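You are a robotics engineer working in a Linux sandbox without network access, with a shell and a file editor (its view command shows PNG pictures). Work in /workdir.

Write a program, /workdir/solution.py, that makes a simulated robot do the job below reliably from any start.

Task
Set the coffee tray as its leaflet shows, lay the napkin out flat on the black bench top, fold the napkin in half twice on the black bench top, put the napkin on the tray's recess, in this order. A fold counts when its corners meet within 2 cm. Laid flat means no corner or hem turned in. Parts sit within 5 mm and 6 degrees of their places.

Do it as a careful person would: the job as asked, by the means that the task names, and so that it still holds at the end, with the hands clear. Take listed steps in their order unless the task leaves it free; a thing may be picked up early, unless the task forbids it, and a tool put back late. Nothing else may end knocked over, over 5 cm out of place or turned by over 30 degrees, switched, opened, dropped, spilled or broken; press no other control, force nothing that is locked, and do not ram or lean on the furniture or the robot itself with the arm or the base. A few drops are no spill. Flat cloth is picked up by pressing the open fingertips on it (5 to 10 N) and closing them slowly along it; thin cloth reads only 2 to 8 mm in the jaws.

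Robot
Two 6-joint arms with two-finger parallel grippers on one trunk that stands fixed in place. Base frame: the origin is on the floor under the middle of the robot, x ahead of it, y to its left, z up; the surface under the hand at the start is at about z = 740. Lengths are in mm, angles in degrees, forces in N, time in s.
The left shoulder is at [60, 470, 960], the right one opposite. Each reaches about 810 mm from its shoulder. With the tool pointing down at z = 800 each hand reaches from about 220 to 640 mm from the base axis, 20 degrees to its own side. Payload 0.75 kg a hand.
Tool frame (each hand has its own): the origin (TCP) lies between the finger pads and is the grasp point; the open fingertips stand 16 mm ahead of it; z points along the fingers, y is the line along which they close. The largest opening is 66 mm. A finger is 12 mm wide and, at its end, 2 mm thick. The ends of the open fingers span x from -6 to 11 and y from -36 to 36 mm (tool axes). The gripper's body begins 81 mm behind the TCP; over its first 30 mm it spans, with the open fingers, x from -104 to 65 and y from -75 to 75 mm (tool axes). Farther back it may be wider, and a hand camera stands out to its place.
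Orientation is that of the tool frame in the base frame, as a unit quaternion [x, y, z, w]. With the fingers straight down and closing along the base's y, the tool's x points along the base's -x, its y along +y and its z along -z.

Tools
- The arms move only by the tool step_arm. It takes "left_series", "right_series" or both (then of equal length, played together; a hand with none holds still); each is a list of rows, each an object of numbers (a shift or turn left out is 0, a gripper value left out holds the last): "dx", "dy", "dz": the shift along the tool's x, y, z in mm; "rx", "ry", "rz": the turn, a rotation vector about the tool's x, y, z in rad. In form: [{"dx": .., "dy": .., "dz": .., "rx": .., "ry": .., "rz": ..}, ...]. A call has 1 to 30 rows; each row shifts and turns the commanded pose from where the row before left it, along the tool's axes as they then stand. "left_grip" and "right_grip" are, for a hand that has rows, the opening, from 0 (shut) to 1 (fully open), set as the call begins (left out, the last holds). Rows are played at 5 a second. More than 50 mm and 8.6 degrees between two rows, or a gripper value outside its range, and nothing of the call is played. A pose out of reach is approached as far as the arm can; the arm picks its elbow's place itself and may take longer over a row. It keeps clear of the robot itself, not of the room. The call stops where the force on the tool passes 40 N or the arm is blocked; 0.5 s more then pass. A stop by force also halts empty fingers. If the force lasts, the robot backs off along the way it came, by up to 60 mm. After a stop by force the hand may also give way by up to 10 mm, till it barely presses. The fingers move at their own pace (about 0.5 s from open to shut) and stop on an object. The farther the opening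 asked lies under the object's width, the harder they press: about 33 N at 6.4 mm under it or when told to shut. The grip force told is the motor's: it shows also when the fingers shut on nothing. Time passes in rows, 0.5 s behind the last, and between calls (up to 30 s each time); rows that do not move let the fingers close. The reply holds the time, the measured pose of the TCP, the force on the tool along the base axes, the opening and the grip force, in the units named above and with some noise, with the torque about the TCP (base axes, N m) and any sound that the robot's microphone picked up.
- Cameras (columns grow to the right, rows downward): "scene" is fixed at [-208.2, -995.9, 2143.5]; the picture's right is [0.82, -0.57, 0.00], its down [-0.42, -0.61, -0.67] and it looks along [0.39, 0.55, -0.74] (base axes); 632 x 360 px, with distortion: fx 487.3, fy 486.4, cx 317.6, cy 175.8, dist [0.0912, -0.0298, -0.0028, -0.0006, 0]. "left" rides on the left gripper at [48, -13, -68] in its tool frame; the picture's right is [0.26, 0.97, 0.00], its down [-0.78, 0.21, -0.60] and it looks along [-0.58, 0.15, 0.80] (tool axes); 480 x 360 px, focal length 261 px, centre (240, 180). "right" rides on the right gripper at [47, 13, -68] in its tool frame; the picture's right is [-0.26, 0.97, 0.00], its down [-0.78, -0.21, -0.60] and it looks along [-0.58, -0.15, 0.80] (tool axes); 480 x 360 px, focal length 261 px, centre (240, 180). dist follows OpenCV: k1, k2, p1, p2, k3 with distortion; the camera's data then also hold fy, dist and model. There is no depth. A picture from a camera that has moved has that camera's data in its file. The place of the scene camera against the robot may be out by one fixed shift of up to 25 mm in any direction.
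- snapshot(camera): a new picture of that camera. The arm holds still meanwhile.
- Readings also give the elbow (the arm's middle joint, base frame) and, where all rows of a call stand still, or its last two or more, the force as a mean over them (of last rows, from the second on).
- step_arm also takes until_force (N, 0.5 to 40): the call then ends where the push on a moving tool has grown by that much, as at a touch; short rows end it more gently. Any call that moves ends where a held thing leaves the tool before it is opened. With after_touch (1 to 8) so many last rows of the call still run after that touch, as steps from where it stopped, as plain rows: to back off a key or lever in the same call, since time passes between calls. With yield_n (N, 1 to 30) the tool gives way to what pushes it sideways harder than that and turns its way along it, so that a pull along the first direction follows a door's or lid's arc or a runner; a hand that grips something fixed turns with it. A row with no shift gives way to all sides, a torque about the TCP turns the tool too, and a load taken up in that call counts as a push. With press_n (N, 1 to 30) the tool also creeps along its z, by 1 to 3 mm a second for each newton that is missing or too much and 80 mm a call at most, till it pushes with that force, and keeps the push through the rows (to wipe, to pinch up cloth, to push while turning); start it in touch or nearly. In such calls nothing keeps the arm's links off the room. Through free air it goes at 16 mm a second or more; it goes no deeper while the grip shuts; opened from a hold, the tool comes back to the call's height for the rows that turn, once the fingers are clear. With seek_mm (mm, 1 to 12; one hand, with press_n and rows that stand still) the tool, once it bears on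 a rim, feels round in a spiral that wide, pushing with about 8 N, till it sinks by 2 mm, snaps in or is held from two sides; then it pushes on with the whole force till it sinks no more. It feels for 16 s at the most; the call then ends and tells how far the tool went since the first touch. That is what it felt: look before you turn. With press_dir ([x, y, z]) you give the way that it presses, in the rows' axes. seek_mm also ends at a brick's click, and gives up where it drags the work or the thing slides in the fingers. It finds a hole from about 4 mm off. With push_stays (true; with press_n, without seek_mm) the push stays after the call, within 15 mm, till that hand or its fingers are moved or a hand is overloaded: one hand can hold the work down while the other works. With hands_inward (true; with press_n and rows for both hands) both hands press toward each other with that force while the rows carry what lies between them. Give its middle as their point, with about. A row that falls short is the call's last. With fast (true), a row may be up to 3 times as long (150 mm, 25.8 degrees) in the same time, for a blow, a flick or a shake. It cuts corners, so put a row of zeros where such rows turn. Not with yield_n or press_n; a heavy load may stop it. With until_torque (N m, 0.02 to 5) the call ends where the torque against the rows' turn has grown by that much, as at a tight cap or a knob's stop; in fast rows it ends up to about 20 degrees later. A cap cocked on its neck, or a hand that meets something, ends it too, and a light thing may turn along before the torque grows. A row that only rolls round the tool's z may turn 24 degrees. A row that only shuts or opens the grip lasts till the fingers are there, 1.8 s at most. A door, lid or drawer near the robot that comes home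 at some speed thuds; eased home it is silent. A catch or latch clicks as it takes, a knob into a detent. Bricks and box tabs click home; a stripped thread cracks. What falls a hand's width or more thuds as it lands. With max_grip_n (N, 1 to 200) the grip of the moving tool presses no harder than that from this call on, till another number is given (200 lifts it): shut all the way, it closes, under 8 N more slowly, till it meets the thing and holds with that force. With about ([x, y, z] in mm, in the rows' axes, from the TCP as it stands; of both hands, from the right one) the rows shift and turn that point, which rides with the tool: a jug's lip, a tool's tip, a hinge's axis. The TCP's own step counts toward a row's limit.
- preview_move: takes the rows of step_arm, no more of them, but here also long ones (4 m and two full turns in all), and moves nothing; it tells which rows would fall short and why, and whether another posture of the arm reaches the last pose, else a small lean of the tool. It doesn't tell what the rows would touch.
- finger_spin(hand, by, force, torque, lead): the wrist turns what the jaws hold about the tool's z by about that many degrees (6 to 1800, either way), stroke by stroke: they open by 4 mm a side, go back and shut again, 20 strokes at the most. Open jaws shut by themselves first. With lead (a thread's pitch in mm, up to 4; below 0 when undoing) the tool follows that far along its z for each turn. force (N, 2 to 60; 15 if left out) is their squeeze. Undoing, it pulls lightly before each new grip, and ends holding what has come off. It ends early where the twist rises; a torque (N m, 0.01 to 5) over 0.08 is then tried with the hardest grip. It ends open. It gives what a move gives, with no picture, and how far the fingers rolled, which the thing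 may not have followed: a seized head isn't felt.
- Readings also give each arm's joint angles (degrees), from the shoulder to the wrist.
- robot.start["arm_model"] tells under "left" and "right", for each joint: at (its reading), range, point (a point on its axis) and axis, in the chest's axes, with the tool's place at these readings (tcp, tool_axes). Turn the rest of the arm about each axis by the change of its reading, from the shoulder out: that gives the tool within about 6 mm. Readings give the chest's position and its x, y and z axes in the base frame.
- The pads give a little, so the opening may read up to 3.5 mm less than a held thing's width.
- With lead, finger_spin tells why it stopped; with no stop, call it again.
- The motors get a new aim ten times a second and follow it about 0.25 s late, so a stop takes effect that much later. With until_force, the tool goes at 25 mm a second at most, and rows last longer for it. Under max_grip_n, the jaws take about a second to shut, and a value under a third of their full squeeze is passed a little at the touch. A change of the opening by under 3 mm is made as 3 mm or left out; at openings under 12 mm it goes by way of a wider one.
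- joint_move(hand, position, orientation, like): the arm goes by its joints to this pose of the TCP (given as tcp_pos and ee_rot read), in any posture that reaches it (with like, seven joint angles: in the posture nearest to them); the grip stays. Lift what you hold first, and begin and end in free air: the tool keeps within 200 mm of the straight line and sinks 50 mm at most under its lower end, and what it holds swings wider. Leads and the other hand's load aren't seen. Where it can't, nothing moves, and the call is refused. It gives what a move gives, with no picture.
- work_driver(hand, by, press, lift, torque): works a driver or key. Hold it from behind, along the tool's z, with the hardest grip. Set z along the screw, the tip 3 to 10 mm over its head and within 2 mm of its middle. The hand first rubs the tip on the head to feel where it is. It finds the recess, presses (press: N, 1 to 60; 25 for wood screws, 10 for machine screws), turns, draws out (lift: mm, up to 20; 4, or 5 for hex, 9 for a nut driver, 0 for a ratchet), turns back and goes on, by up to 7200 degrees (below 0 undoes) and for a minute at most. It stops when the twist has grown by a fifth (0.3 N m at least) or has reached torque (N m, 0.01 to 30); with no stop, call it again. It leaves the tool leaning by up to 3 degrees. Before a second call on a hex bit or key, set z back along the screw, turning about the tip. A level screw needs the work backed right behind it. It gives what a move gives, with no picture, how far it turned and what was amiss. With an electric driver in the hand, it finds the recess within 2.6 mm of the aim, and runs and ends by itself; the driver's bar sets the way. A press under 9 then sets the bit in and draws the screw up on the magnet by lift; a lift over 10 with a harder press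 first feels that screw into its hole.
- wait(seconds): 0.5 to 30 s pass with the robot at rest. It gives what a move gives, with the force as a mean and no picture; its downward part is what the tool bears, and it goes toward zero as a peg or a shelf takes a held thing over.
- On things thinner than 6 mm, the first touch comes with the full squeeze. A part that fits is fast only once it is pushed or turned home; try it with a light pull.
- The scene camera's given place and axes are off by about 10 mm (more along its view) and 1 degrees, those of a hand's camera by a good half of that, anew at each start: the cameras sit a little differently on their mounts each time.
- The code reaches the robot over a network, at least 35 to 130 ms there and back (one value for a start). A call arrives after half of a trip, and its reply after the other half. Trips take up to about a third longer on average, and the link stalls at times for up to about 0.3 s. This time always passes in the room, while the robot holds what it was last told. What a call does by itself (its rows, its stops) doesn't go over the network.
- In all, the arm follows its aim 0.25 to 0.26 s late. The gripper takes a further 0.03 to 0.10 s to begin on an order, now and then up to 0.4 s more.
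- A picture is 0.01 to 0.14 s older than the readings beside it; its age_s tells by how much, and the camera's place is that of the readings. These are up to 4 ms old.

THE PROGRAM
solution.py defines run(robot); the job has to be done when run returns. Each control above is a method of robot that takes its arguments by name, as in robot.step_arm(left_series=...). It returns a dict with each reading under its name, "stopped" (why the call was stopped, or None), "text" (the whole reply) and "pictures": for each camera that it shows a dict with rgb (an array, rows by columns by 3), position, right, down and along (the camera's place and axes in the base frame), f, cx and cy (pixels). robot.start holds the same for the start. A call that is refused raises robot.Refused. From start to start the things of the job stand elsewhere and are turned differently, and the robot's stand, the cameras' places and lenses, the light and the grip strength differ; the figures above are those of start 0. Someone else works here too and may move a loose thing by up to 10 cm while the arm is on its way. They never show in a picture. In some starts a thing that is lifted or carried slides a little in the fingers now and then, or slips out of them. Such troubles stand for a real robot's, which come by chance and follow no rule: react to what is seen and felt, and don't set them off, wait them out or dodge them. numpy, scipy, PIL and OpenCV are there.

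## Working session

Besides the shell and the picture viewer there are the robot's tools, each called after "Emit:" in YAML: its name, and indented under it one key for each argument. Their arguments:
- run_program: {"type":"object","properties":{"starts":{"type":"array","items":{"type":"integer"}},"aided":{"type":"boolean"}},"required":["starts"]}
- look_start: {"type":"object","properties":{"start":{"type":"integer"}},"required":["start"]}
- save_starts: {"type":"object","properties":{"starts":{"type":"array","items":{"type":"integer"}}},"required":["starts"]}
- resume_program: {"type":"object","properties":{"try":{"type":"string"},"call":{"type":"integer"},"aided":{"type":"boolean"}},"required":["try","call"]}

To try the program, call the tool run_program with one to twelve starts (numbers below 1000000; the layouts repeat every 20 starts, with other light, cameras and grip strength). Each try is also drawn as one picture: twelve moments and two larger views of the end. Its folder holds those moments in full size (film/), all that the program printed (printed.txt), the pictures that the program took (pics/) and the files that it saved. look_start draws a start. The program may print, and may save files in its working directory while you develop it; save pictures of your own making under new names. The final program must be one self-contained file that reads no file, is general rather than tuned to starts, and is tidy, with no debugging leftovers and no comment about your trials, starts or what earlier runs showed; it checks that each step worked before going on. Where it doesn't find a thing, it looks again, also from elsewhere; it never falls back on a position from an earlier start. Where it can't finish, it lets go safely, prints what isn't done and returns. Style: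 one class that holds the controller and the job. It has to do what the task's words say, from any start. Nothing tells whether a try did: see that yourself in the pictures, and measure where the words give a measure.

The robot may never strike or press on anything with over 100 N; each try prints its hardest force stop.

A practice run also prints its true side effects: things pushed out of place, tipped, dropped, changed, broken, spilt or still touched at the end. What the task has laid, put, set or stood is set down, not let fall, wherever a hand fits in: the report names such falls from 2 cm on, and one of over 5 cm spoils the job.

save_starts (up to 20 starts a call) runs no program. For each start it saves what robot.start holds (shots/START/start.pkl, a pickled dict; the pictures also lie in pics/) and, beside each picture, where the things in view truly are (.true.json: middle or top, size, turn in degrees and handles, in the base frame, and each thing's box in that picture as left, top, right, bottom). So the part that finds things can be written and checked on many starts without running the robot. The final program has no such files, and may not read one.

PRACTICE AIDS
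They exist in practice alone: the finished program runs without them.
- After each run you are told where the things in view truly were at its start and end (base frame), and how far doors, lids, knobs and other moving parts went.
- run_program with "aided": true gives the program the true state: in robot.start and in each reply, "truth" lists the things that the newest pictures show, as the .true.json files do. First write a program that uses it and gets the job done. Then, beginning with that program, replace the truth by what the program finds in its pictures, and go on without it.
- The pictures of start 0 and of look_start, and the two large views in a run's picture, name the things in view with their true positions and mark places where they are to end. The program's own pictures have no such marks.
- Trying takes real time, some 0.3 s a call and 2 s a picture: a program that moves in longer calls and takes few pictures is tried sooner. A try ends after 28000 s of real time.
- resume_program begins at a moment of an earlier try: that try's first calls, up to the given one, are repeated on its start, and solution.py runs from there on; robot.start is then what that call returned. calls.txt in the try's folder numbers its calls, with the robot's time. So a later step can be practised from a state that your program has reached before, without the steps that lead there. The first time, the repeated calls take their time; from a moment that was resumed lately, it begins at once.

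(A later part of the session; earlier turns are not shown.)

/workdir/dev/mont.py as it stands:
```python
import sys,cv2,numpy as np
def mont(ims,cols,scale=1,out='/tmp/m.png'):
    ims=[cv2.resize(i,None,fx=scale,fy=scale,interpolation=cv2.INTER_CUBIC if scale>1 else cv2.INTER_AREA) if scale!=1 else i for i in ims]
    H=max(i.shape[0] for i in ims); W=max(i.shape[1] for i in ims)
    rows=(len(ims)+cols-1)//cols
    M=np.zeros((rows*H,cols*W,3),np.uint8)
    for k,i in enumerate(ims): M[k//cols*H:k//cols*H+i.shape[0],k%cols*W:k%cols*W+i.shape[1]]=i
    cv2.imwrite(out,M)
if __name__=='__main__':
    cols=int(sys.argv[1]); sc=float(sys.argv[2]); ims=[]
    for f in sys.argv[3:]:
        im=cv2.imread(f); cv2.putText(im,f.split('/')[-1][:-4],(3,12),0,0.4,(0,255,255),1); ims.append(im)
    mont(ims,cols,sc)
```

```bash
cd /workdir; cat exp/flat1.py exp/common.py src/80_dev.py src/20_camera.py src/40_room.py; cat dev/last.sh
```

```text
exec(open('/workdir/exp/common.py').read())
def run(robot):
    robot=Rec(robot); J=CoffeeTrayJob(robot)
    J.locate_tray()
    for h in SIDE: J.calibrate_arm(h); J.park(h)
    J.done=list(PARTS); J.parts={n:J.place_of(n) for n in PARTS}
    J.mark('cal'); x=X(J,robot)
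    o=J.survey_napkin(); K=J.napkin_corners(o)
    J.spread_once(max([k for k in K if k.angle<130],key=lambda k:k.tip[1]-0.3*J.corner_flaw(k)))
    for h in SIDE:
        if J.gap[h]<20: J.let_go(h)
    J.park('right'); o=J.survey_napkin(); J.mark('flat')
    if o.area<0.65*290**2: return
    for k in (1,3,2,0):
        C=J.four_corners(o); d=unit(C[k]-C.mean(0)); J.drag(C[k]-18*d,30*d,30); o=J.survey_napkin()
    J.mark('pol')
class X:
    def __init__(s,J,robot): s.J=J; s.robot=robot; s.ty=round((J.estimate[35]+72)/100)*100-72
    def W(s,p):
        "truth -> calibrated world"
        return s.J.on_tray(np.array(p,float)-[460,s.ty,0])
    def C(s):
        C=s.W(s.J.truth()['own_corners']); C[:,2]=740; return C
    def look(s,tag):
        J=s.J; o=J.survey_napkin(); K=J.napkin_corners(o); J.draw(tag,o,K); J.tell(tag); J.log('area',round(o.area/290**2,3)); return o
    def spread(s,a,way,roll=0,force=4,h='left'):
        J=s.J; d=direction(way); hd,R=J.pinch_pose(h,a+30*d,way+90 if abs(wrap(way+90-bearing(a-J.shoulder(h))))<90 else way-90); J.heading[h]=hd
        R=spin(roll*np.cross(d,UP))@R
        J.touch_down(h,a,R,4,force); t0=J.tip(h); f0=J.reply[h+'_ft_force']
        J.slide(h,30*d,force,gap=66,rest=2); J.log('spread',hd,t0-a,f0,J.tip(h)-a-30*d,J.reply[h+'_ft_force'])
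        J.line_to(h,J.pose(h)[0]+[0,0,50]); J.tell('spread')
    def iron(s,a,way,run,z=3,h='left',gap=0):
        J=s.J; d=direction(way); hd,R=J.pinch_pose(h,a+run*d,way+90 if abs(wrap(way+90-bearing(a-J.shoulder(h))))<90 else way-90); J.heading[h]=hd
        J.hover(h,a,R,gap,z); t0=J.tip(h); J.slide(h,run*d); J.log('iron',hd,t0-a,J.tip(h)-a-run*d,J.reply[h+'_ft_force'])
        J.line_to(h,J.pose(h)[0]+[0,0,50]); J.tell('iron')
    def fold(s,holds,way,landing,trail,half=145,pitch=30,gap=40,press=7):
        J=s.J
        for h,p in holds.items():
            ok=J.pinch(h,p,way if abs(wrap(way-bearing(p-J.shoulder(h))))<90 else way+180,gap,press)
        tips={h:J.tip(h) for h in holds}; R0={h:J.pose(h)[1] for h in holds}; m=at_height(np.mean(list(tips.values()),0),740); t=direction(trail)
        P=lambda c,z,pi:{h:(at_height(c+tips[h]-m,740+z),spin(pi*np.cross(t,UP))@R0[h]) for h in holds}
        st=[P(m,half+20,0),P(landing+t*(half+45),half+10,0)]
        J.lead({h:[w[h] for w in st] for h in holds},15); J.tell('hang'); J.peek('hang'); J.log(J.gap)
        st=[P(landing+t*(half+10),half-25,pitch/3),P(landing+t*30,10,pitch),P(landing,5,pitch)]
        J.lead({h:[w[h] for w in st] for h in holds},15,rest=2); J.tell('laid')
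        for h in holds:
            J.set_gap(h,14); p,R=J.pose(h); J.line_to(h,p-30*R[:,2]+5*UP,step=10); J.line_to(h,p-40*R[:,2]+70*UP)
        J.park('right')
    def anchor(s,h,p,force=10,gap=0):
        J=s.J; hd,R=J.pinch_pose(h,p,bearing(p-J.shoulder(h))); J.heading[h]=hd; J.touch_down(h,p,R,gap,force)
    def wipe(s,a,b,force=4,gap=44,h='left',auto=False,turn_=0):
        J=s.J; way=bearing(b-a)+turn_; way=way if abs(wrap(way-bearing(a-J.shoulder(h))))<90 else way-180
        P=[J.pinch_pose(h,p,way) for p in (a,b)]; hd,R=max([p for p in P if p],key=lambda p:p[1][2,2]); J.heading[h]=hd
        J.touch_down(h,a,R,gap,force); 
        if auto:
            J.slide(h,at_height(b-a,0),0,step=14,press_n=force,press_dir=(-R[2]).tolist()); J.command[h]=J.reading[h]; J.adrift.add(h)
        else: J.slide(h,at_height(b-a,0),force,step=14)
        J.log('wipe',round(hd),J.tip(h)-b,J.reply[h+'_ft_force'],'anchor',J.tip('right'))
        J.line_to(h,J.pose(h)[0]+[0,0,50]); J.tell('wipe')
    def pair(s,pts,sp,v=175,**k):
        J=s.J
        return J.carry({h:[(J.on_bench(u,v-side*sp/2,z),45.0*side) for u,z in pts] for h,side in SIDE.items()},**k)
    def shake(s,vec,pattern,n):
        J=s.J; kw={}
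        for h in SIDE:
            R=J.command[h][1]; d=R.T@np.array(vec,float)
            kw[h+'_series']=[dict(dx=float(d[0]*p),dy=float(d[1]*p),dz=float(d[2]*p)) for p in pattern*n]
        t=J.reply['time_s']; J.note(s.robot.step_arm(fast=True,**kw)); J.log('shake',round(J.reply['time_s']-t,1),J.reply['stopped'],J.gap,[k for k in J.reply if 'reach' in k])
    def lay(s,tag,sp=222):
        s.pair([(200,330),(355,292)],sp); s.pair([(290,255),(45,4),(25,4)],sp); s.J.tell(tag); s.J.peek(tag,'left')
    def plough(s,a,way,run,pull=25,z=3,gap=66,turn_=0,force=4,h='left'):
        "skim from a along way, then press and drag on"
        J=s.J; d=direction(way); w=way+turn_; w=w if abs(wrap(w-bearing(a-J.shoulder(h))))<90 else w+180
        P=[J.pinch_pose(h,p,w) for p in (a,a+(run+pull)*d)]; hd,R=max([p for p in P if p],key=lambda p:p[1][2,2]); J.heading[h]=hd
        J.hover(h,a,R,gap,z); t0=J.tip(h)-a
        if run: J.line_to(h,a+run*d+z*UP-R@TIP,R,step=10,rest=1)
        t1=J.tip(h)-a-run*d
        if pull: J.bear_down(h,force,742); J.slide(h,pull*d,force,rest=1)
        J.log('plough',round(hd),t0.round(),t1.round(),(J.tip(h)-a-(run+pull)*d).round(),J.truth()['lies_open'],J.truth()['top_z'])
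        J.line_to(h,J.pose(h)[0]+[0,0,45])
    def axes_at(s,h,p,heading,least=20,pitch=0):
        J=s.J
        for t in range(least,80,2):
            R=turn('y',-pitch)@tool_axes(heading,t)
            if J.reaches(h,p-R@TIP,R,3): return R
        return None
    def grab(s,h,p,heading,least=20,gap=36,press=6):
        J=s.J; R=s.axes_at(h,p,heading,least); J.heading[h]=heading
        J.touch_down(h,p,R,gap,press); t=J.tip(h)-p
        J.set_gap(h,0,max_grip_n=7); J.set_gap(h,0,max_grip_n=200); J.log('grab',h,round(np.degrees(np.arccos(-R[2,2]))),t.round(1),J.gap[h]); return J.holds_cloth(h)
    def go(s,pts,sp,v=175,least=20,step=20,**k):
        "pts: (u,z[,pitch]); hands keep headings +-90"
        J=s.J; W={h:[] for h in SIDE}
        for u,z,*pi in pts:
            for h,side in SIDE.items():
                p=J.on_bench(u,v-side*sp/2,z)
                c=[(abs(q-(pi or [0])[0])+np.degrees(np.arccos(-R[2,2])),q,R) for q in range(-30,70,5) for R in [s.axes_at(h,p,90*side,least,q)] if R is not None]
                W[h].append((p,min(c,key=lambda c:c[0]+abs(c[1]-(pi or [0])[0])*.2)[2]))
        return J.lead(W,step,**k)
    def ungrab(s,gap=40,force=3):
        J=s.J
        for h in SIDE:
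            if force: J.bear_down(h,force,742)
            J.set_gap(h,gap)
        for h in SIDE:
            p,R=J.pose(h); J.line_to(h,p+25*UP,step=8); J.line_to(h,p+50*UP-30*R[:,2])
    def hem_grab(s,inside,side_in=12,gap=36):
        J=s.J; C=s.C(); o=np.argsort(C[:,0])[:2]; a,b=C[o[np.argsort(C[o,1])]]; d=unit(b-a); n=np.cross(d,UP)
        s.grab('right',a+side_in*d+inside*n,bearing(d),gap=gap); s.grab('left',b-side_in*d+inside*n,bearing(-d),gap=gap)
        s.sp=length(J.tip('left')-J.tip('right')); J.tell('held'); return s.sp
    def tc(s): return s.W(s.J.truth()['own_corners'])
    def uv(s,tag):
        J=s.J; o=J.on_bench(0,0); t=J.truth(); J.log(tag,(s.tc()-o).round().astype(int).tolist(),t['lies_open'],t['top_z']-740,'tips',[(J.tip(h)-o).round().astype(int).tolist() for h in('right','left')],[J.gap[h] for h in('right','left')])
    def lean_axes(s,h,p,heading):
        J=s.J; pos,R=J.leaning(h,p,heading); return pos+R@TIP,R
    def path(s,pts,heads,step=20,**k):
        "pts: list of {hand: point}"
        return s.J.lead({h:[s.lean_axes(h,p[h],heads[h]) for p in pts] for h in pts[0]},step,**k)
    def two(s,u,z,sp,v=175): return {h:s.J.on_bench(u,v-side*sp/2,z) for h,side in SIDE.items()}
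    def mid_grab(s,off=0,side_in=16,gap=36,least=0):
        J=s.J; C=s.C(); o=np.argsort(C[:,1]); a,b=C[o[:2]].mean(0),C[o[2:]].mean(0); d=unit(b-a); n=np.cross(d,UP)
        s.grab('left',b-side_in*d+off*n,bearing(-d),least,gap); s.uv('l')
        C=s.C(); a=C[o[:2]].mean(0); s.grab('right',a+side_in*d+off*n,bearing(d),least,gap); s.uv('held')
        return length(J.tip('left')-J.tip('right'))
    def miss(s,tag):
        C=s.tc(); o=np.argsort(C[:,1]); s.J.log(tag,'MISS',[(C[a]-C[b]).round().tolist() for a,b in((0,3),(1,2))])
    def off(s,gap=14):
        J=s.J
        for h in SIDE:
            if J.gap[h]<12:
                J.set_gap(h,gap); p,A=J.pose(h); J.line_to(h,p-30*A[:,2]+5*UP,step=10); J.line_to(h,p-40*A[:,2]+60*UP)
    def log(self, *a): #DEV
        print("%6.1f #%d" % (self.reply.get("time_s", 0), getattr(self.robot, "n", 0)), *a, file=open("log.txt", "a")) #DEV
    def peek(self, tag, camera="scene"): #DEV
        r = self.robot.snapshot(camera=camera) #DEV
        cv2.imwrite("peek_%03d_%s.png" % (self.robot.n, tag), np.asarray(r["pictures"][camera]["rgb"])[..., ::-1]) #DEV
        for t in r.get("truth") or []: #DEV
            if t["name"] == "napkin": self.log("TRUTH", tag, np.array(t["own_corners"]).astype(int).tolist(), t["lies_open"], t["top_z"]) #DEV
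    def mark(self, tag, **extra): #DEV
        save(self, self.robot, tag, **extra) #DEV
    def draw(self, tag, outline, corners=(), marks=()): #DEV
        im, grid = self.picture #DEV
        im = np.where(im[..., 1:2] > 0, self.mosaic[..., ::-1] * 1.3, 0).clip(0, 255).astype(np.uint8).copy() #DEV
        px = lambda p: tuple(int(round(v)) for v in (self.to_tray(p) - self.to_tray(grid[0, 0]))[1::-1]) #DEV
        for p, s in zip(outline.points[::3], outline.sighted[::3]) if outline else (): cv2.circle(im, px(p), 0, (0, 255, 0) if s else (255, 0, 255)) #DEV
        for k in corners: #DEV
            cv2.line(im, px(k.tip), px(k.tip + 22 * k.inward), (255, 255, 0)) #DEV
            cv2.putText(im, "%d %d/%d" % (k.angle, *k.runs), px(k.tip), 0, 0.45, (255, 255, 255)) #DEV
        for p in marks: cv2.circle(im, px(p), 3, (255, 0, 0), -1) #DEV
        cv2.imwrite("map_%03d_%s.png" % (self.robot.n, tag), im) #DEV
    def truth(self, name="napkin"): #DEV
        return next((t for t in self.reply.get("truth") or [] if name in t["name"]), None) #DEV
    def tell(self, tag, origin=(0, 0, 0)): #DEV
        t = self.truth() #DEV
        if t: self.log("TRUTH", tag, (np.array(t["own_corners"]) - origin).astype(int).tolist(), t["lies_open"], t["top_z"]) #DEV
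    def true_part(self, name): #DEV
        LONG = dict(glass='small water glass', dish='brass candle dish', pumpkin='mini pumpkin', pot='red sugar pot', jug='little cream jug', saucer='little saucer', cup='green coffee cup', lid='wooden sugar lid', candle='night light candle') #DEV
        t, tray = self.truth(LONG[name]), self.truth("oak coffee tray") #DEV
        if tray: self.true_tray = tray #DEV
        if not t or not hasattr(self, "true_tray"): return None #DEV
        yaw = t["yaw"] + {"jug": 180, "pumpkin": 90}.get(name, 0) #DEV
        c = np.array([*t["centre"][:2], t["foot_top_z"][0]]) - (8.5 * direction(yaw) if name == "cup" else 0) #DEV
        ty = wrap(self.true_tray["yaw"], 90) #DEV
        return self.on_tray(self.to_tray(c, [*self.true_tray["centre"][:2], ty])), yaw - ty + self.estimate[36], t["tilt"] #DEV
    def miss_of(self, part): #DEV
        t = self.true_part(part.name) #DEV
        return t and "%s y%s t%d" % ((t[0] - part.foot).round(1), "" if part.yaw is None else round(wrap(t[1] - part.yaw, PARTS[part.name].period)), t[2]) #DEV
    def check_parts(self): #DEV
        for n, p in self.parts.items(): #DEV
            t = self.true_part(n) #DEV
            if t and (length(t[0] - p.foot) > 4.5 or t[2] > 3): self.log("!! OFF", n, self.miss_of(p)) #DEV
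    # ---------------------------------------------------------------- pictures

    @staticmethod
    def given_pose(picture):
        axes = np.stack([picture["right"], picture["down"], picture["along"]], 1)
        return np.array(picture["position"], float), Rotation.from_matrix(axes).as_matrix()

    def make_view(self, camera, picture):
        eye, axes = self.given_pose(picture)
        rgb = cv2.GaussianBlur(np.asarray(picture["rgb"], np.float32), (0, 0), 0.7)
        view = Record(camera=camera, rgb=rgb, eye=eye, axes=axes, dist=picture.get("dist"),
                      focal=np.array([picture["f"], picture.get("fy", picture["f"])]),
                      centre=np.array([picture["cx"], picture["cy"]]) - 0.5,
                      free=np.ones(rgb.shape[:2], np.float32))
        if camera in SIDE:
            tool = axes @ self.mount[camera][1].T
            view.q, view.gap = self.inverse(camera, eye - tool @ self.mount[camera][0], tool), self.gap[camera]
            self.place_view(view)
        return view

    def snap(self, camera):
        return self.make_view(camera, self.robot.snapshot(camera=camera)["pictures"][camera])

    def camera_pose(self, hand, q, errors):
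        position, axes = self.true_pose(hand, q, errors)
        eye, eye_axes = self.camera_on_tool(hand, errors)
        return position + axes @ eye, axes @ eye_axes

    def place_view(self, view):
        """Brings a hand camera's pose, and the mask of what its fingers leave free, up to the calibration."""
        view.tool = self.true_pose(view.camera, view.q)
        view.eye, view.axes = self.camera_pose(view.camera, view.q, self.estimate[ERRORS[view.camera]])
        view.free = np.ones(view.rgb.shape[:2], np.float32)
        for piece in self.finger_pieces(view.gap):
            self.blank(view, view.free, view.tool[0] + piece @ view.tool[1].T)

    @staticmethod
    def project(view, points, pose=None):
        """Pixels of points; those behind the camera land far outside the picture."""
        eye, axes = pose or (view.eye, view.axes)
        local = (points - eye) @ axes
        xy = local[..., :2] / np.maximum(local[..., 2:], 1e-3)
        if view.dist is not None:
            k1, k2, p1, p2, k3 = view.dist
            x, y = xy[..., 0], xy[..., 1]
            r2 = np.minimum(x * x + y * y, 1.0)
            radial = 1 + r2 * (k1 + r2 * (k2 + r2 * k3))
            xy = np.stack([x * radial + 2 * p1 * x * y + p2 * (r2 + 2 * x * x),
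                           y * radial + 2 * p2 * x * y + p1 * (r2 + 2 * y * y)], -1)
        return xy * view.focal + view.centre

    def blank(self, view, mask, points, grow=3):
        """Clears the convex outline of these points in a mask."""
        points = points[(points - view.eye) @ view.axes[:, 2] > 4]
        if len(points) > 2:
            hull = cv2.convexHull(np.clip(self.project(view, points), -5000, 5000).round().astype(np.int32))
            cv2.fillConvexPoly(mask, hull, 0)
            if grow:
                cv2.polylines(mask, [hull], True, 0, 2 * grow)

    def from_above(self, view, image, grid, outside=0.0):
        """An image resampled at a grid of points in the room."""
        return sample(image, self.project(view, grid), outside)

    @staticmethod
    def level_grid(low, high, z, pitch):
        """Points of a level rectangle; the first index runs along x, the second along y."""
        x, y = np.meshgrid(np.arange(low[0], high[0], pitch), np.arange(low[1], high[1], pitch), indexing="ij")
        return np.stack([x, y, np.full(x.shape, z)], -1)

    def across(self, view, points, tangents, outward, pose):
        """Pixels of points on an edge, and the edge's outward normals in the picture."""
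        pixels = self.project(view, points, pose)
        along = unit(self.project(view, points + 0.1 * tangents, pose) - pixels)
        normals = along[:, ::-1] * [-1, 1]
        side = np.sum((self.project(view, points + 0.1 * outward, pose) - pixels) * normals, 1)
        return pixels, normals * np.where(side < 0, -1, 1)[:, None]

    @staticmethod
    def profiles(image, free, pixels, normals, reach):
        """Slopes of an image per pixel along lines across an edge, the offsets, and where they are seen."""
        offsets = np.arange(-np.ceil(reach) - 1, np.ceil(reach) + 1.1, 0.5)
        lines = pixels[:, None] + offsets[:, None] * normals[:, None]
        return np.gradient(sample(image, lines), 0.5, axis=1), offsets, sample(free, lines) > 0.99

    @staticmethod
    def peaks(response, offsets, seen, least):
        """Offset of the strongest response on each line, and whether it is a clear one."""
        response = np.where(ndimage.minimum_filter1d(seen, 3, axis=1, mode="constant"), response, -np.inf)
        best = np.clip(response.argmax(1), 1, len(offsets) - 2)
        a, b, c = (np.maximum(response[np.arange(len(best)), best + k], -1e3) for k in (-1, 0, 1))
        found = (b > least) & (a > -1e3) & (c > -1e3) & seen[:, len(offsets) // 2]
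        return offsets[best] + 0.5 * np.clip(0.5 * (a - c) / np.minimum(a - 2 * b + c, -1e-6), -0.5, 0.5), found

    def aim(self, hand, target, distance, axes):
        """Tool position at which the hand's camera looks at a target from this distance."""
        eye, eye_axes = self.camera_on_tool(hand)
        return target - axes @ (eye + distance * eye_axes[:, 2])

    def look_down(self, hand, target, distance, heading=None):
        """Takes a picture of a place from as steeply above it as the arm allows, with a heading near the given one."""
        outward = bearing(target - self.shoulder(hand))
        aside = 0.0 if heading is None else wrap(heading - outward)
        for share, tilt in itertools.product((1.0, 0.7, 0.4, 0.0), range(-24, 45, 4)):
            axes = tool_axes(outward + share * aside, tilt)
            position = self.aim(hand, target, distance, axes)
            position[2] = max(position[2], BENCH_Z + 125)
            if self.reaches(hand, position, axes, 5) and min(self.clearance(position, axes, OPENING),
                                                             self.room_beside(hand, position, axes)) > 25:
                self.swing_to(hand, position, axes, gap=OPENING, rest=3)
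                self.heading[hand] = outward + share * aside
                return self.snap(hand)
        return self.look_down(hand, target + 0.1 * at_height([400.0, 0.0] - target[:2], 0), distance + 15, heading)

    # ---------------------------------------------------------------- keeping clear

    @staticmethod
    def skin(corners, pitch):
        """Points on the faces of a six-sided piece, given by its corners in the order of `box_corners`."""
        cube = corners.reshape(2, 2, 2, 3)
        counts = [int(length(np.diff(cube, axis=k)).max() / pitch) + 2 for k in range(3)]
        shares = np.stack(np.meshgrid(*[np.linspace(0, 1, n) for n in counts], indexing="ij"), -1).reshape(-1, 3)
        shares = shares[np.any((shares == 0) | (shares == 1), 1)]
        a, b, c = (np.stack([1 - share, share], 1) for share in shares.T)
        return np.einsum("ni,nj,nk,ijkl->nl", a, b, c, cube)

    def gripper_skin(self, gap):
        """Points on the gripper's surface in the tool frame: those of the fingers, and those of the body."""
        key = round(gap)
        if key not in self.skins:
            self.skins[key] = (np.vstack([self.skin(piece, 7.0) for piece in self.finger_pieces(key)]),
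                               np.vstack([self.skin(box_corners(*box), 14.0) for box in BODY_BOXES]))
        return self.skins[key]

    def room_around(self, points, spared=(), tray=True):
        """Least distance of these points from the fixtures, the tray and all parts but the spared ones."""
        if not self.estimate[TRAY_POSE].any():
            return np.inf
        u, v, z = self.to_tray(points, self.bench).T
        room = min((WALL_U - u).min(), np.maximum(v - CLUTTER_V, z - CLUTTER_Z).min(),
                   *(np.maximum(0.89 * (foot - u) + 0.45 * (z - BENCH_Z), side * (end - v)).min() for foot, end, side in LEAFLETS))
        if tray:
            local = self.to_tray(points)
            rim = np.where(local[:, 0] > PLATE_U + 3, PLATE_Z, RIM_Z)
            room = min(room, np.maximum((np.abs(local[:, :2]) - TRAY_HALF).max(1), z - rim).min())
        for name, part in self.parts.items():
            if name not in spared:
                room = min(room, self.distance_to(self.posts(part), points))
        return room

    def clearance(self, position, axes, gap, spared=(), over_tray=False):
        """Room around the gripper; its fingers may come near the spared parts, the bench and, if so told, the tray."""
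        fingers, body = (position + points @ axes.T for points in self.gripper_skin(gap))
        return min(self.room_around(fingers, spared, not over_tray), self.room_around(body), body[:, 2].min() - BENCH_Z)

    def room_beside(self, hand, position, axes):
        """Distance of a gripper at this pose from the other gripper, its wrist included."""
        other = OTHER[hand]
        there, there_axes = self.pose(other)
        if length(position - 120 * axes[:, 2] - there + 120 * there_axes[:, 2]) > 380:
            return np.inf
        points = (position + np.vstack(self.gripper_skin(OPENING)) @ axes.T - there) @ there_axes
        boxes = [(piece.min(0), piece.max(0)) for piece in self.finger_pieces(self.gap[other])] + list(BODY_BOXES)
        return min(length(np.maximum(np.maximum(low - points, points - high), 0)).min() for low, high in boxes)

    @staticmethod
    def posts(part):
        """Upright cylinders that hold a part, each as x, y, radius and top."""
        spec = PARTS[part.name]
        posts = [[*part.foot[:2], spec.radius, part.foot[2] + spec.height]]
        if spec.lug and part.yaw is None:
            posts[0][2] = sum(spec.lug)
        elif spec.lug:
            posts.append([*(part.foot + spec.lug[0] * direction(part.yaw))[:2], spec.lug[1], posts[0][3]])
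        return np.array(posts)

    @staticmethod
    def distance_to(posts, points):
        return min(np.maximum(np.hypot(points[:, 0] - x, points[:, 1] - y) - radius, points[:, 2] - top).min()
                   for x, y, radius, top in posts)

    def part_hull(self, part):
        """Points around a part."""
        ring = direction(np.arange(0, 360, 30))
        return np.vstack([[x, y, z] + 1.04 * radius * ring for x, y, radius, top in self.posts(part)
                          for z in (part.foot[2], top)])
#!/bin/bash
# last.sh [cols] [scale] [glob] : log and maps of the newest run
d=$(ls -d /workdir/runs/* | tail -1); echo $d; grep -v "calibrate" $d/log.txt | sed 's/  */ /g; s/\[ /[/g; s/, /,/g' | cut -c1-${W:-170}; python3 /workdir/dev/mont.py ${1:-4} ${2:-0.7} $d/${3:-map_*}
```

Emit:
run_program:
  starts: [0,2,4,7]
  aided: true

```text
start 0: the program ran to its end; ended at 201 s after 96 calls; force stops 0; side effects: none; picture: runs/046_start0/film.png
truly, at the start (base frame, mm): small water glass middle [610.0, -238.0, 776.0], turned -57.0 degrees; brass candle dish middle [503.0, -238.0, 746.0], turned -80.0 degrees; mini pumpkin middle [724.0, -266.0, 763.0], turned -94.0 degrees; red sugar pot middle [415.0, -242.0, 759.0], turned -90.0 degrees; little cream jug middle [333.0, -235.0, 766.0], turned -163.0 degrees; little saucer middle [381.0, -321.0, 748.0], turned -96.0 degrees; green coffee cup middle [298.0, -318.0, 765.0], turned -84.0 degrees; wooden sugar lid middle [482.0, -319.0, 753.0], turned -84.0 degrees; night light candle middle [590.0, -313.0, 751.0], turned -112.0 degrees; napkin middle [500.0, 206.0, 757.0], its own corners [[496.0, 313.0, 742.0], [491.0, 222.0, 740.0], [450.0, 119.0, 741.0], [461.0, 116.0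, 743.0]], 21% lying open; black bench top top [545.0, 33.0, 740.0], turned 90.0 degrees; tray's recess top [391.0, -72.0, 748.0], turned -90.0 degrees; oak coffee tray middle [460.0, -72.0, 749.0], turned -90.0 degrees; raffia spool middle [395.0, -435.0, 754.0], turned -90.0 degrees; pin frog middle [315.0, -435.0, 750.0], turned -90.0 degrees; stem tape middle [475.0, -435.0, 749.0], turned -90.0 degrees
truly, at the end (base frame, mm): small water glass middle [610.0, -238.0, 776.0], turned -57.0 degrees; brass candle dish middle [503.0, -238.0, 746.0], turned -80.0 degrees; mini pumpkin middle [724.0, -266.0, 763.0], turned -94.0 degrees; red sugar pot middle [415.0, -242.0, 759.0], turned -90.0 degrees; little cream jug middle [333.0, -235.0, 766.0], turned -163.0 degrees; little saucer middle [381.0, -321.0, 748.0], turned -96.0 degrees; green coffee cup middle [298.0, -318.0, 765.0], turned -84.0 degrees; wooden sugar lid middle [482.0, -319.0, 753.0], turned -84.0 degrees; night light candle middle [590.0, -313.0, 751.0], turned -112.0 degrees; napkin middle [474.0, 202.0, 750.0], its own corners [[424.0, 30.0, 762.0], [396.0, 217.0, 761.0], [571.0, 373.0, 741.0], [442.0, 208.0, 741.0]], 34% lying open; black bench top top [545.0, 33.0, 740.0], turned 90.0 degrees; tray's recess top [391.0, -72.0, 748.0], turned -90.0 degrees; pin frog middle [315.0, -435.0, 750.0], turned -90.0 degrees; raffia spool middle [395.0, -435.0, 754.0], turned -90.0 degrees; brown box right front ear middle [317.0, -592.0, 741.0], turned to -0.0 degrees (shut 90.0, open 0.0); brown box inner wall middle [430.0, -532.0, 741.0], turned to -0.0 degrees (shut 90.0, open 0.0)
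truly, parts that move: brown box right front ear turns from 90 (shut) to 0 (open) degrees: -0 at the start, -0 to -0 on the way, -0 at the end; brown box inner wall turns from 90 (shut) to 0 (open) degrees: -0 at the start, -0 to -0 on the way, -0 at the end; brown box wall top turns from 90 (shut) to 0 (open) degrees: -0 at the start, -0 to -0 on the way, -0 at the end

start 2: the program ran to its end; ended at 233 s after 114 calls; force stops 0; side effects: none; picture: runs/046_start2/film.png
truly, at the start (base frame, mm): small water glass middle [723.0, -265.0, 776.0], turned 140.0 degrees; brass candle dish middle [681.0, -425.0, 746.0], turned 75.0 degrees; mini pumpkin middle [696.0, -350.0, 763.0], turned 99.0 degrees; red sugar pot middle [354.0, -461.0, 759.0], turned -77.0 degrees; little cream jug middle [536.0, -343.0, 766.0], turned 96.0 degrees; little saucer middle [430.0, -359.0, 748.0], turned 71.0 degrees; green coffee cup middle [300.0, -361.0, 765.0], turned -79.0 degrees; wooden sugar lid middle [494.0, -455.0, 753.0], turned -147.0 degrees; night light candle middle [602.0, -407.0, 751.0], turned 108.0 degrees; napkin middle [416.0, 140.0, 760.0], its own corners [[466.0, 237.0, 741.0], [413.0, 145.0, 741.0], [336.0, 71.0, 741.0], [308.0, 143.0, 741.0]], 22% lying open; black bench top top [545.0, -67.0, 740.0], turned 90.0 degrees; tray's recess top [391.0, -172.0, 748.0], turned -90.0 degrees; oak coffee tray middle [460.0, -172.0, 749.0], turned -90.0 degrees; pin frog middle [315.0, -535.0, 750.0], turned -90.0 degrees; raffia spool middle [395.0, -535.0, 754.0], turned -90.0 degrees; stem tape middle [475.0, -535.0, 749.0], turned -90.0 degrees
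truly, at the end (base frame, mm): small water glass middle [723.0, -265.0, 776.0], turned 140.0 degrees; brass candle dish middle [681.0, -425.0, 746.0], turned 75.0 degrees; mini pumpkin middle [696.0, -350.0, 763.0], turned 99.0 degrees; red sugar pot middle [354.0, -461.0, 759.0], turned -77.0 degrees; little cream jug middle [536.0, -343.0, 766.0], turned 96.0 degrees; little saucer middle [430.0, -359.0, 748.0], turned 71.0 degrees; green coffee cup middle [300.0, -361.0, 765.0], turned -79.0 degrees; wooden sugar lid middle [494.0, -455.0, 753.0], turned -147.0 degrees; night light candle middle [602.0, -407.0, 751.0], turned 108.0 degrees; napkin middle [361.0, 99.0, 749.0], its own corners [[286.0, -35.0, 745.0], [454.0, 49.0, 744.0], [304.0, 290.0, 750.0], [468.0, 59.0, 741.0]], 36% lying open; black bench top top [545.0, -67.0, 740.0], turned 90.0 degrees; tray's recess top [391.0, -172.0, 748.0], turned -90.0 degrees; pin frog middle [315.0, -535.0, 750.0], turned -90.0 degrees; raffia spool middle [395.0, -535.0, 754.0], turned -90.0 degrees; stem tape middle [475.0, -535.0, 749.0], turned -90.0 degrees; oak coffee tray middle [460.0, -172.0, 749.0], turned -90.0 degrees
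truly, parts that move: brown box inner wall turns from 90 (shut) to 0 (open) degrees: -0 at the start, -0 to -0 on the way, -0 at the end

start 4: the program ran to its end; ended at 220 s after 102 calls; force stops 1, the hardest at 40 N; side effects: none; picture: runs/046_start4/film.png
truly, at the start (base frame, mm): small water glass middle [683.0, -231.0, 776.0], turned 0.0 degrees; brass candle dish middle [420.0, -241.0, 746.0], turned -72.0 degrees; mini pumpkin middle [682.0, -311.0, 763.0], turned -70.0 degrees; red sugar pot middle [596.0, -243.0, 759.0], turned 176.0 degrees; little cream jug middle [295.0, -237.0, 766.0], turned -77.0 degrees; little saucer middle [389.0, -357.0, 748.0], turned -179.0 degrees; green coffee cup middle [300.0, -314.0, 765.0], turned -94.0 degrees; wooden sugar lid middle [507.0, -251.0, 753.0], turned -83.0 degrees; night light candle middle [527.0, -328.0, 751.0], turned -95.0 degrees; napkin middle [486.0, 178.0, 761.0], its own corners [[517.0, 292.0, 745.0], [486.0, 199.0, 741.0], [412.0, 49.0, 741.0], [525.0, 215.0, 771.0]], 26% lying open; black bench top top [545.0, 33.0, 740.0], turned 90.0 degrees; tray's recess top [391.0, -72.0, 748.0], turned -90.0 degrees; oak coffee tray middle [460.0, -72.0, 749.0], turned -90.0 degrees; raffia spool middle [395.0, -435.0, 754.0], turned -90.0 degrees; pin frog middle [315.0, -435.0, 750.0], turned -90.0 degrees; stem tape middle [475.0, -435.0, 749.0], turned -90.0 degrees
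truly, at the end (base frame, mm): brass candle dish middle [420.0, -241.0, 746.0], turned -72.0 degrees; red sugar pot middle [596.0, -243.0, 759.0], turned 176.0 degrees; little cream jug middle [295.0, -237.0, 766.0], turned -77.0 degrees; little saucer middle [389.0, -357.0, 748.0], turned -179.0 degrees; green coffee cup middle [300.0, -314.0, 765.0], turned -94.0 degrees; wooden sugar lid middle [507.0, -251.0, 753.0], turned -83.0 degrees; night light candle middle [527.0, -328.0, 751.0], turned -95.0 degrees; napkin middle [477.0, 224.0, 748.0], its own corners [[400.0, 44.0, 753.0], [455.0, 250.0, 741.0], [524.0, 359.0, 742.0], [356.0, 242.0, 742.0]], 42% lying open; black bench top top [545.0, 33.0, 740.0], turned 90.0 degrees; tray's recess top [391.0, -72.0, 748.0], turned -90.0 degrees; pin frog middle [315.0, -435.0, 750.0], turned -90.0 degrees; raffia spool middle [395.0, -435.0, 754.0], turned -90.0 degrees; brown box right front ear middle [317.0, -592.0, 741.0], turned to -0.0 degrees (shut 90.0, open 0.0); brown box inner wall middle [430.0, -532.0, 741.0], turned to -0.0 degrees (shut 90.0, open 0.0); stem tape middle [475.0, -435.0, 749.0], turned -90.0 degrees; brown box wall top middle [430.0, -561.0, 741.0], turned to -0.0 degrees (shut 90.0, open 0.0)
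truly, parts that move: brown box right front ear turns from 90 (shut) to 0 (open) degrees: -0 at the start, -0 to -0 on the way, -0 at the end; brown box inner wall turns from 90 (shut) to 0 (open) degrees: -0 at the start, -0 to -0 on the way, -0 at the end; brown box wall top turns from 90 (shut) to 0 (open) degrees: -0 at the start, -0 to -0 on the way, -0 at the end

start 7: the program ran to its end; ended at 244 s after 118 calls; force stops 0; side effects: none; picture: runs/046_start7/film.png
truly, at the start (base frame, mm): small water glass middle [581.0, -346.0, 776.0], turned -99.0 degrees; brass candle dish middle [508.0, -340.0, 746.0], turned -91.0 degrees; mini pumpkin middle [552.0, -435.0, 763.0], turned -37.0 degrees; red sugar pot middle [428.0, -341.0, 759.0], turned -105.0 degrees; little cream jug middle [346.0, -338.0, 766.0], turned 2.0 degrees; little saucer middle [395.0, -426.0, 748.0], turned -90.0 degrees; green coffee cup middle [302.0, -416.0, 765.0], turned -82.0 degrees; wooden sugar lid middle [465.0, -420.0, 753.0], turned -90.0 degrees; night light candle middle [730.0, -271.0, 751.0], turned -150.0 degrees; napkin middle [502.0, 84.0, 755.0], its own corners [[531.0, 180.0, 741.0], [486.0, 103.0, 740.0], [418.0, 3.0, 741.0], [510.0, 64.0, 776.0]], 23% lying open; black bench top top [545.0, -67.0, 740.0], turned 90.0 degrees; tray's recess top [391.0, -172.0, 748.0], turned -90.0 degrees; stem tape middle [475.0, -535.0, 749.0], turned -90.0 degrees; raffia spool middle [395.0, -535.0, 754.0], turned -90.0 degrees; votive middle [555.0, -530.0, 753.0], turned -90.0 degrees; oak coffee tray middle [460.0, -172.0, 749.0], turned -90.0 degrees
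truly, at the end (base frame, mm): small water glass middle [581.0, -346.0, 776.0], turned -99.0 degrees; brass candle dish middle [508.0, -340.0, 746.0], turned -91.0 degrees; mini pumpkin middle [552.0, -435.0, 763.0], turned -37.0 degrees; red sugar pot middle [428.0, -341.0, 759.0], turned -105.0 degrees; little cream jug middle [346.0, -338.0, 766.0], turned 2.0 degrees; little saucer middle [395.0, -426.0, 748.0], turned -90.0 degrees; green coffee cup middle [302.0, -416.0, 765.0], turned -82.0 degrees; wooden sugar lid middle [465.0, -420.0, 753.0], turned -90.0 degrees; night light candle middle [730.0, -271.0, 751.0], turned -150.0 degrees; napkin middle [377.0, 143.0, 749.0], its own corners [[306.0, -36.0, 741.0], [483.0, 110.0, 741.0], [300.0, 294.0, 741.0], [437.0, 146.0, 741.0]], 43% lying open; black bench top top [545.0, -67.0, 740.0], turned 90.0 degrees; tray's recess top [391.0, -172.0, 748.0], turned -90.0 degrees; pin frog middle [315.0, -535.0, 750.0], turned -90.0 degrees; raffia spool middle [395.0, -535.0, 754.0], turned -90.0 degrees; stem tape middle [475.0, -535.0, 749.0], turned -90.0 degrees; brown box inner wall middle [430.0, -632.0, 741.0], turned to -0.0 degrees (shut 90.0, open 0.0)
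truly, parts that move: brown box inner wall turns from 90 (shut) to 0 (open) degrees: -0 at the start, -0 to -0 on the way, -0 at the end
```

```bash
cd /workdir; for s in 0 2 4 7; do echo == $s; grep -v calibrate runs/046_start$s/log.txt | sed 's/  */ /g; s/\[ /[/g; s/, /,/g' | cut -c1-150; done; python3 dev/mont.py 5 0.55 runs/046_start0/map_* runs/046_start2/map_*
```

```text
== 0
 93.2 #40 CHECKPOINT cal call 40
 100.1 #44 TRUTH survey 0.22 [[496,313,742],[491,222,740],[450,119,741],[461,116,743]] 0.21 803.0
 111.6 #51 press left 36.0 [0.34 0.11 2.4 ] [-1.2,1.6,10.5] -103 -103 0
 116.2 #53 firm left 2.0 [0.17 -0.38 2.21] [-1.4,1.5,13.1] -103 -103 0
 127.8 #55 TRUTH kite [[291,95,751],[382,266,752],[546,357,741],[484,294,759]] 0.39 770.0
 136.5 #61 TRUTH survey 0.40 [[296,90,752],[382,266,752],[546,357,741],[484,294,759]] 0.4 771.0
 151.9 #70 press right 36.0 [1.12 2.77 6.3 ] [-3.6,-8.3,8.6] 39 39 21
 155.6 #72 firm right 2.7 [5.35 0.57 6. ] [1.9,2.2,7.4] 39 39 21
 167.8 #79 press left 35.4 [1.09 -0.01 2.53] [-1.9,1.1,13.2] -128 -128 3
 171.7 #81 firm left 2.0 [2.65 -1.79 2.66] [-1.2,1.1,11.0] -128 -128 3
 171.7 #81 CHECKPOINT diag call 81
 179.5 #83 TRUTH half [[411,46,781],[400,220,761],[563,379,741],[442,209,741]] 0.33 782.0
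 189.1 #89 TRUTH survey 0.33 [[409,45,780],[396,217,761],[572,372,741],[442,208,741]] 0.32 782.0
 189.1 #89 CHECKPOINT half call 89
 200.9 #96 TRUTH survey 0.35 [[424,30,762],[396,217,761],[571,373,741],[442,208,741]] 0.34 780.0
 200.9 #96 CHECKPOINT flat call 96
== 2
 98.3 #41 CHECKPOINT cal call 41
 106.2 #45 TRUTH survey 0.24 [[466,237,741],[413,145,741],[336,71,741],[308,143,741]] 0.22 808.0
 116.7 #52 press left 36.2 [1.38 0.45 2.98] [-1.7,2.1,11.2] -110 -110 0
 120.4 #54 firm left 3.4 [0.43 -0.73 2.64] [-0.7,1.2,10.4] -110 -110 0
 132.1 #56 TRUTH kite [[290,-16,748],[436,107,741],[525,242,741],[524,52,741]] 0.4 775.0
 140.2 #62 TRUTH survey 0.40 [[295,-20,749],[436,107,741],[525,242,741],[524,52,741]] 0.4 775.0
 153.9 #71 press right 35.9 [-0.23 -0.3 2.18] [-0.8,-1.6,9.5] 36 36 0
 157.2 #73 firm right 3.7 [-1.58 1.71 2.43] [-1.3,-0.7,7.1] 36 36 0
 169.4 #80 press left 35.5 [2.04 0.39 2.79] [2.4,-0.7,11.6] -155 -155 0
 173.2 #82 firm left 7.5 [1.75 -1.98 3.79] [-1.3,0.7,11.2] -155 -155 0
 173.2 #82 CHECKPOINT diag call 82
 180.7 #84 TRUTH half [[419,-54,754],[339,68,742],[550,268,744],[417,105,741]] 0.39 793.0
 190.0 #90 TRUTH survey 0.44 [[419,-54,753],[338,68,742],[549,260,744],[415,104,741]] 0.4 793.0
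 190.0 #90 CHECKPOINT half call 90
 190.0 #90 arch left 10 25
 201.7 #97 press left 35.9 [1.67 0.78 2.9 ] [-5.5,2.9,10.6] -99 -99 0
 205.4 #99 firm left 2.0 [2.01 0.45 2.93] [5.2,-1.8,12.7] -99 -99 0
 205.4 #99 CHECKPOINT two call 99
 214.2 #101 TRUTH laid [[293,-24,745],[453,47,743],[289,267,754],[468,56,741]] 0.31 781.0
 233.2 #114 TRUTH survey 0.36 [[286,-35,745],[454,49,744],[304,290,750],[468,59,741]] 0.36 778.0
 233.2 #114 CHECKPOINT flat call 114
== 4
 104.1 #42 CHECKPOINT cal call 42
 110.7 #46 TRUTH survey 0.26 [[517,292,745],[486,199,741],[412,49,741],[525,215,771]] 0.26 796.0
 121.9 #53 press left 36.4 [0.44 0.32 2.16] [-4.5,2.4,9.7] -119 -119 0
 126.9 #55 firm left 1.8 [2.2 -0.27 2.16] [-4.6,3.1,8.9] -119 -119 0
 138.6 #57 TRUTH kite [[296,101,755],[537,219,741],[566,251,741],[499,277,741]] 0.35 772.0
 147.1 #63 TRUTH survey 0.36 [[292,109,753],[537,219,741],[566,251,741],[499,277,741]] 0.35 772.0
 163.4 #73 press right 36.0 [0.9 0.89 4.35] [-4.2,-11.9,11.3] 44 44 27
 165.8 #75 STOPPED stopped in row 1 (right hand): the force on the tool passed its limit at 40 N (the readings are from after the stop); the commanded
 165.8 #75 firm right 3.1 [5.33 -1.87 4.73] [-2.9,-8.3,0.6] 44 44 27
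 180.5 #83 press left 35.7 [0.2 0.75 2.73] [-2.5,1.3,8.5] 161 149 0
 184.1 #85 firm left 2.4 [-0.35 -3.67 2.68] [0.2,-1.0,9.8] 161 149 0
 184.1 #85 CHECKPOINT diag call 85
 199.2 #89 TRUTH half [[401,41,763],[455,251,741],[543,351,746],[361,247,742]] 0.38 771.0
 208.3 #95 TRUTH survey 0.43 [[400,41,761],[454,250,741],[524,359,743],[356,242,742]] 0.4 768.0
 208.3 #95 CHECKPOINT half call 95
 219.7 #102 TRUTH survey 0.44 [[400,44,753],[455,250,741],[524,359,742],[356,242,742]] 0.42 767.0
 219.7 #102 CHECKPOINT flat call 102
== 7
 98.5 #41 CHECKPOINT cal call 41
 106.2 #45 TRUTH survey 0.24 [[531,180,741],[486,103,740],[418,3,741],[510,64,776]] 0.23 789.0
 119.7 #54 press left 36.0 [-0.17 -0.07 1.74] [-4.0,2.3,9.7] -116 -116 0
 124.0 #56 firm left 1.7 [1.26 0.58 1.37] [6.0,-4.7,10.5] -116 -116 0
 135.8 #58 TRUTH kite [[302,-13,746],[486,92,741],[603,245,741],[456,149,740]] 0.39 767.0
 144.1 #64 TRUTH survey 0.40 [[295,-10,749],[486,93,741],[603,245,741],[456,149,741]] 0.39 767.0
 158.9 #74 press right 36.0 [0.16 0.43 1.7 ] [4.3,5.9,10.1] 54 54 0
 162.3 #76 firm right 6.7 [4.57 -1.91 1.82] [-0.2,-3.0,9.0] 54 54 0
 175.3 #84 press left 35.8 [0.52 0.05 1.67] [2.7,-2.9,9.4] -126 -126 0
 178.7 #86 firm left 2.2 [2.01 1.96 1.45] [5.3,-2.1,8.5] -126 -126 0
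 178.7 #86 CHECKPOINT diag call 86
 186.5 #88 TRUTH half [[386,6,759],[314,170,741],[587,273,743],[388,182,750]] 0.54 768.0
 195.7 #94 TRUTH survey 0.58 [[385,5,761],[315,170,741],[586,274,744],[388,182,750]] 0.56 766.0
 195.7 #94 CHECKPOINT half call 94
 195.7 #94 arch left 10 25
 210.1 #101 press left 36.0 [-0.04 0.15 1.39] [-9.9,4.2,7.7] 173 -187 0
 213.7 #103 firm left 1.7 [-0.89 -2.97 1.18] [2.9,-1.8,9.7] 173 -187 0
 213.7 #103 CHECKPOINT two call 103
 225.2 #105 TRUTH laid [[291,-18,741],[484,109,741],[291,278,741],[439,145,742]] 0.4 789.0
 244.4 #118 TRUTH survey 0.42 [[306,-36,741],[483,110,741],[300,294,741],[437,146,741]] 0.43 782.0
 244.4 #118 CHECKPOINT flat call 118
```

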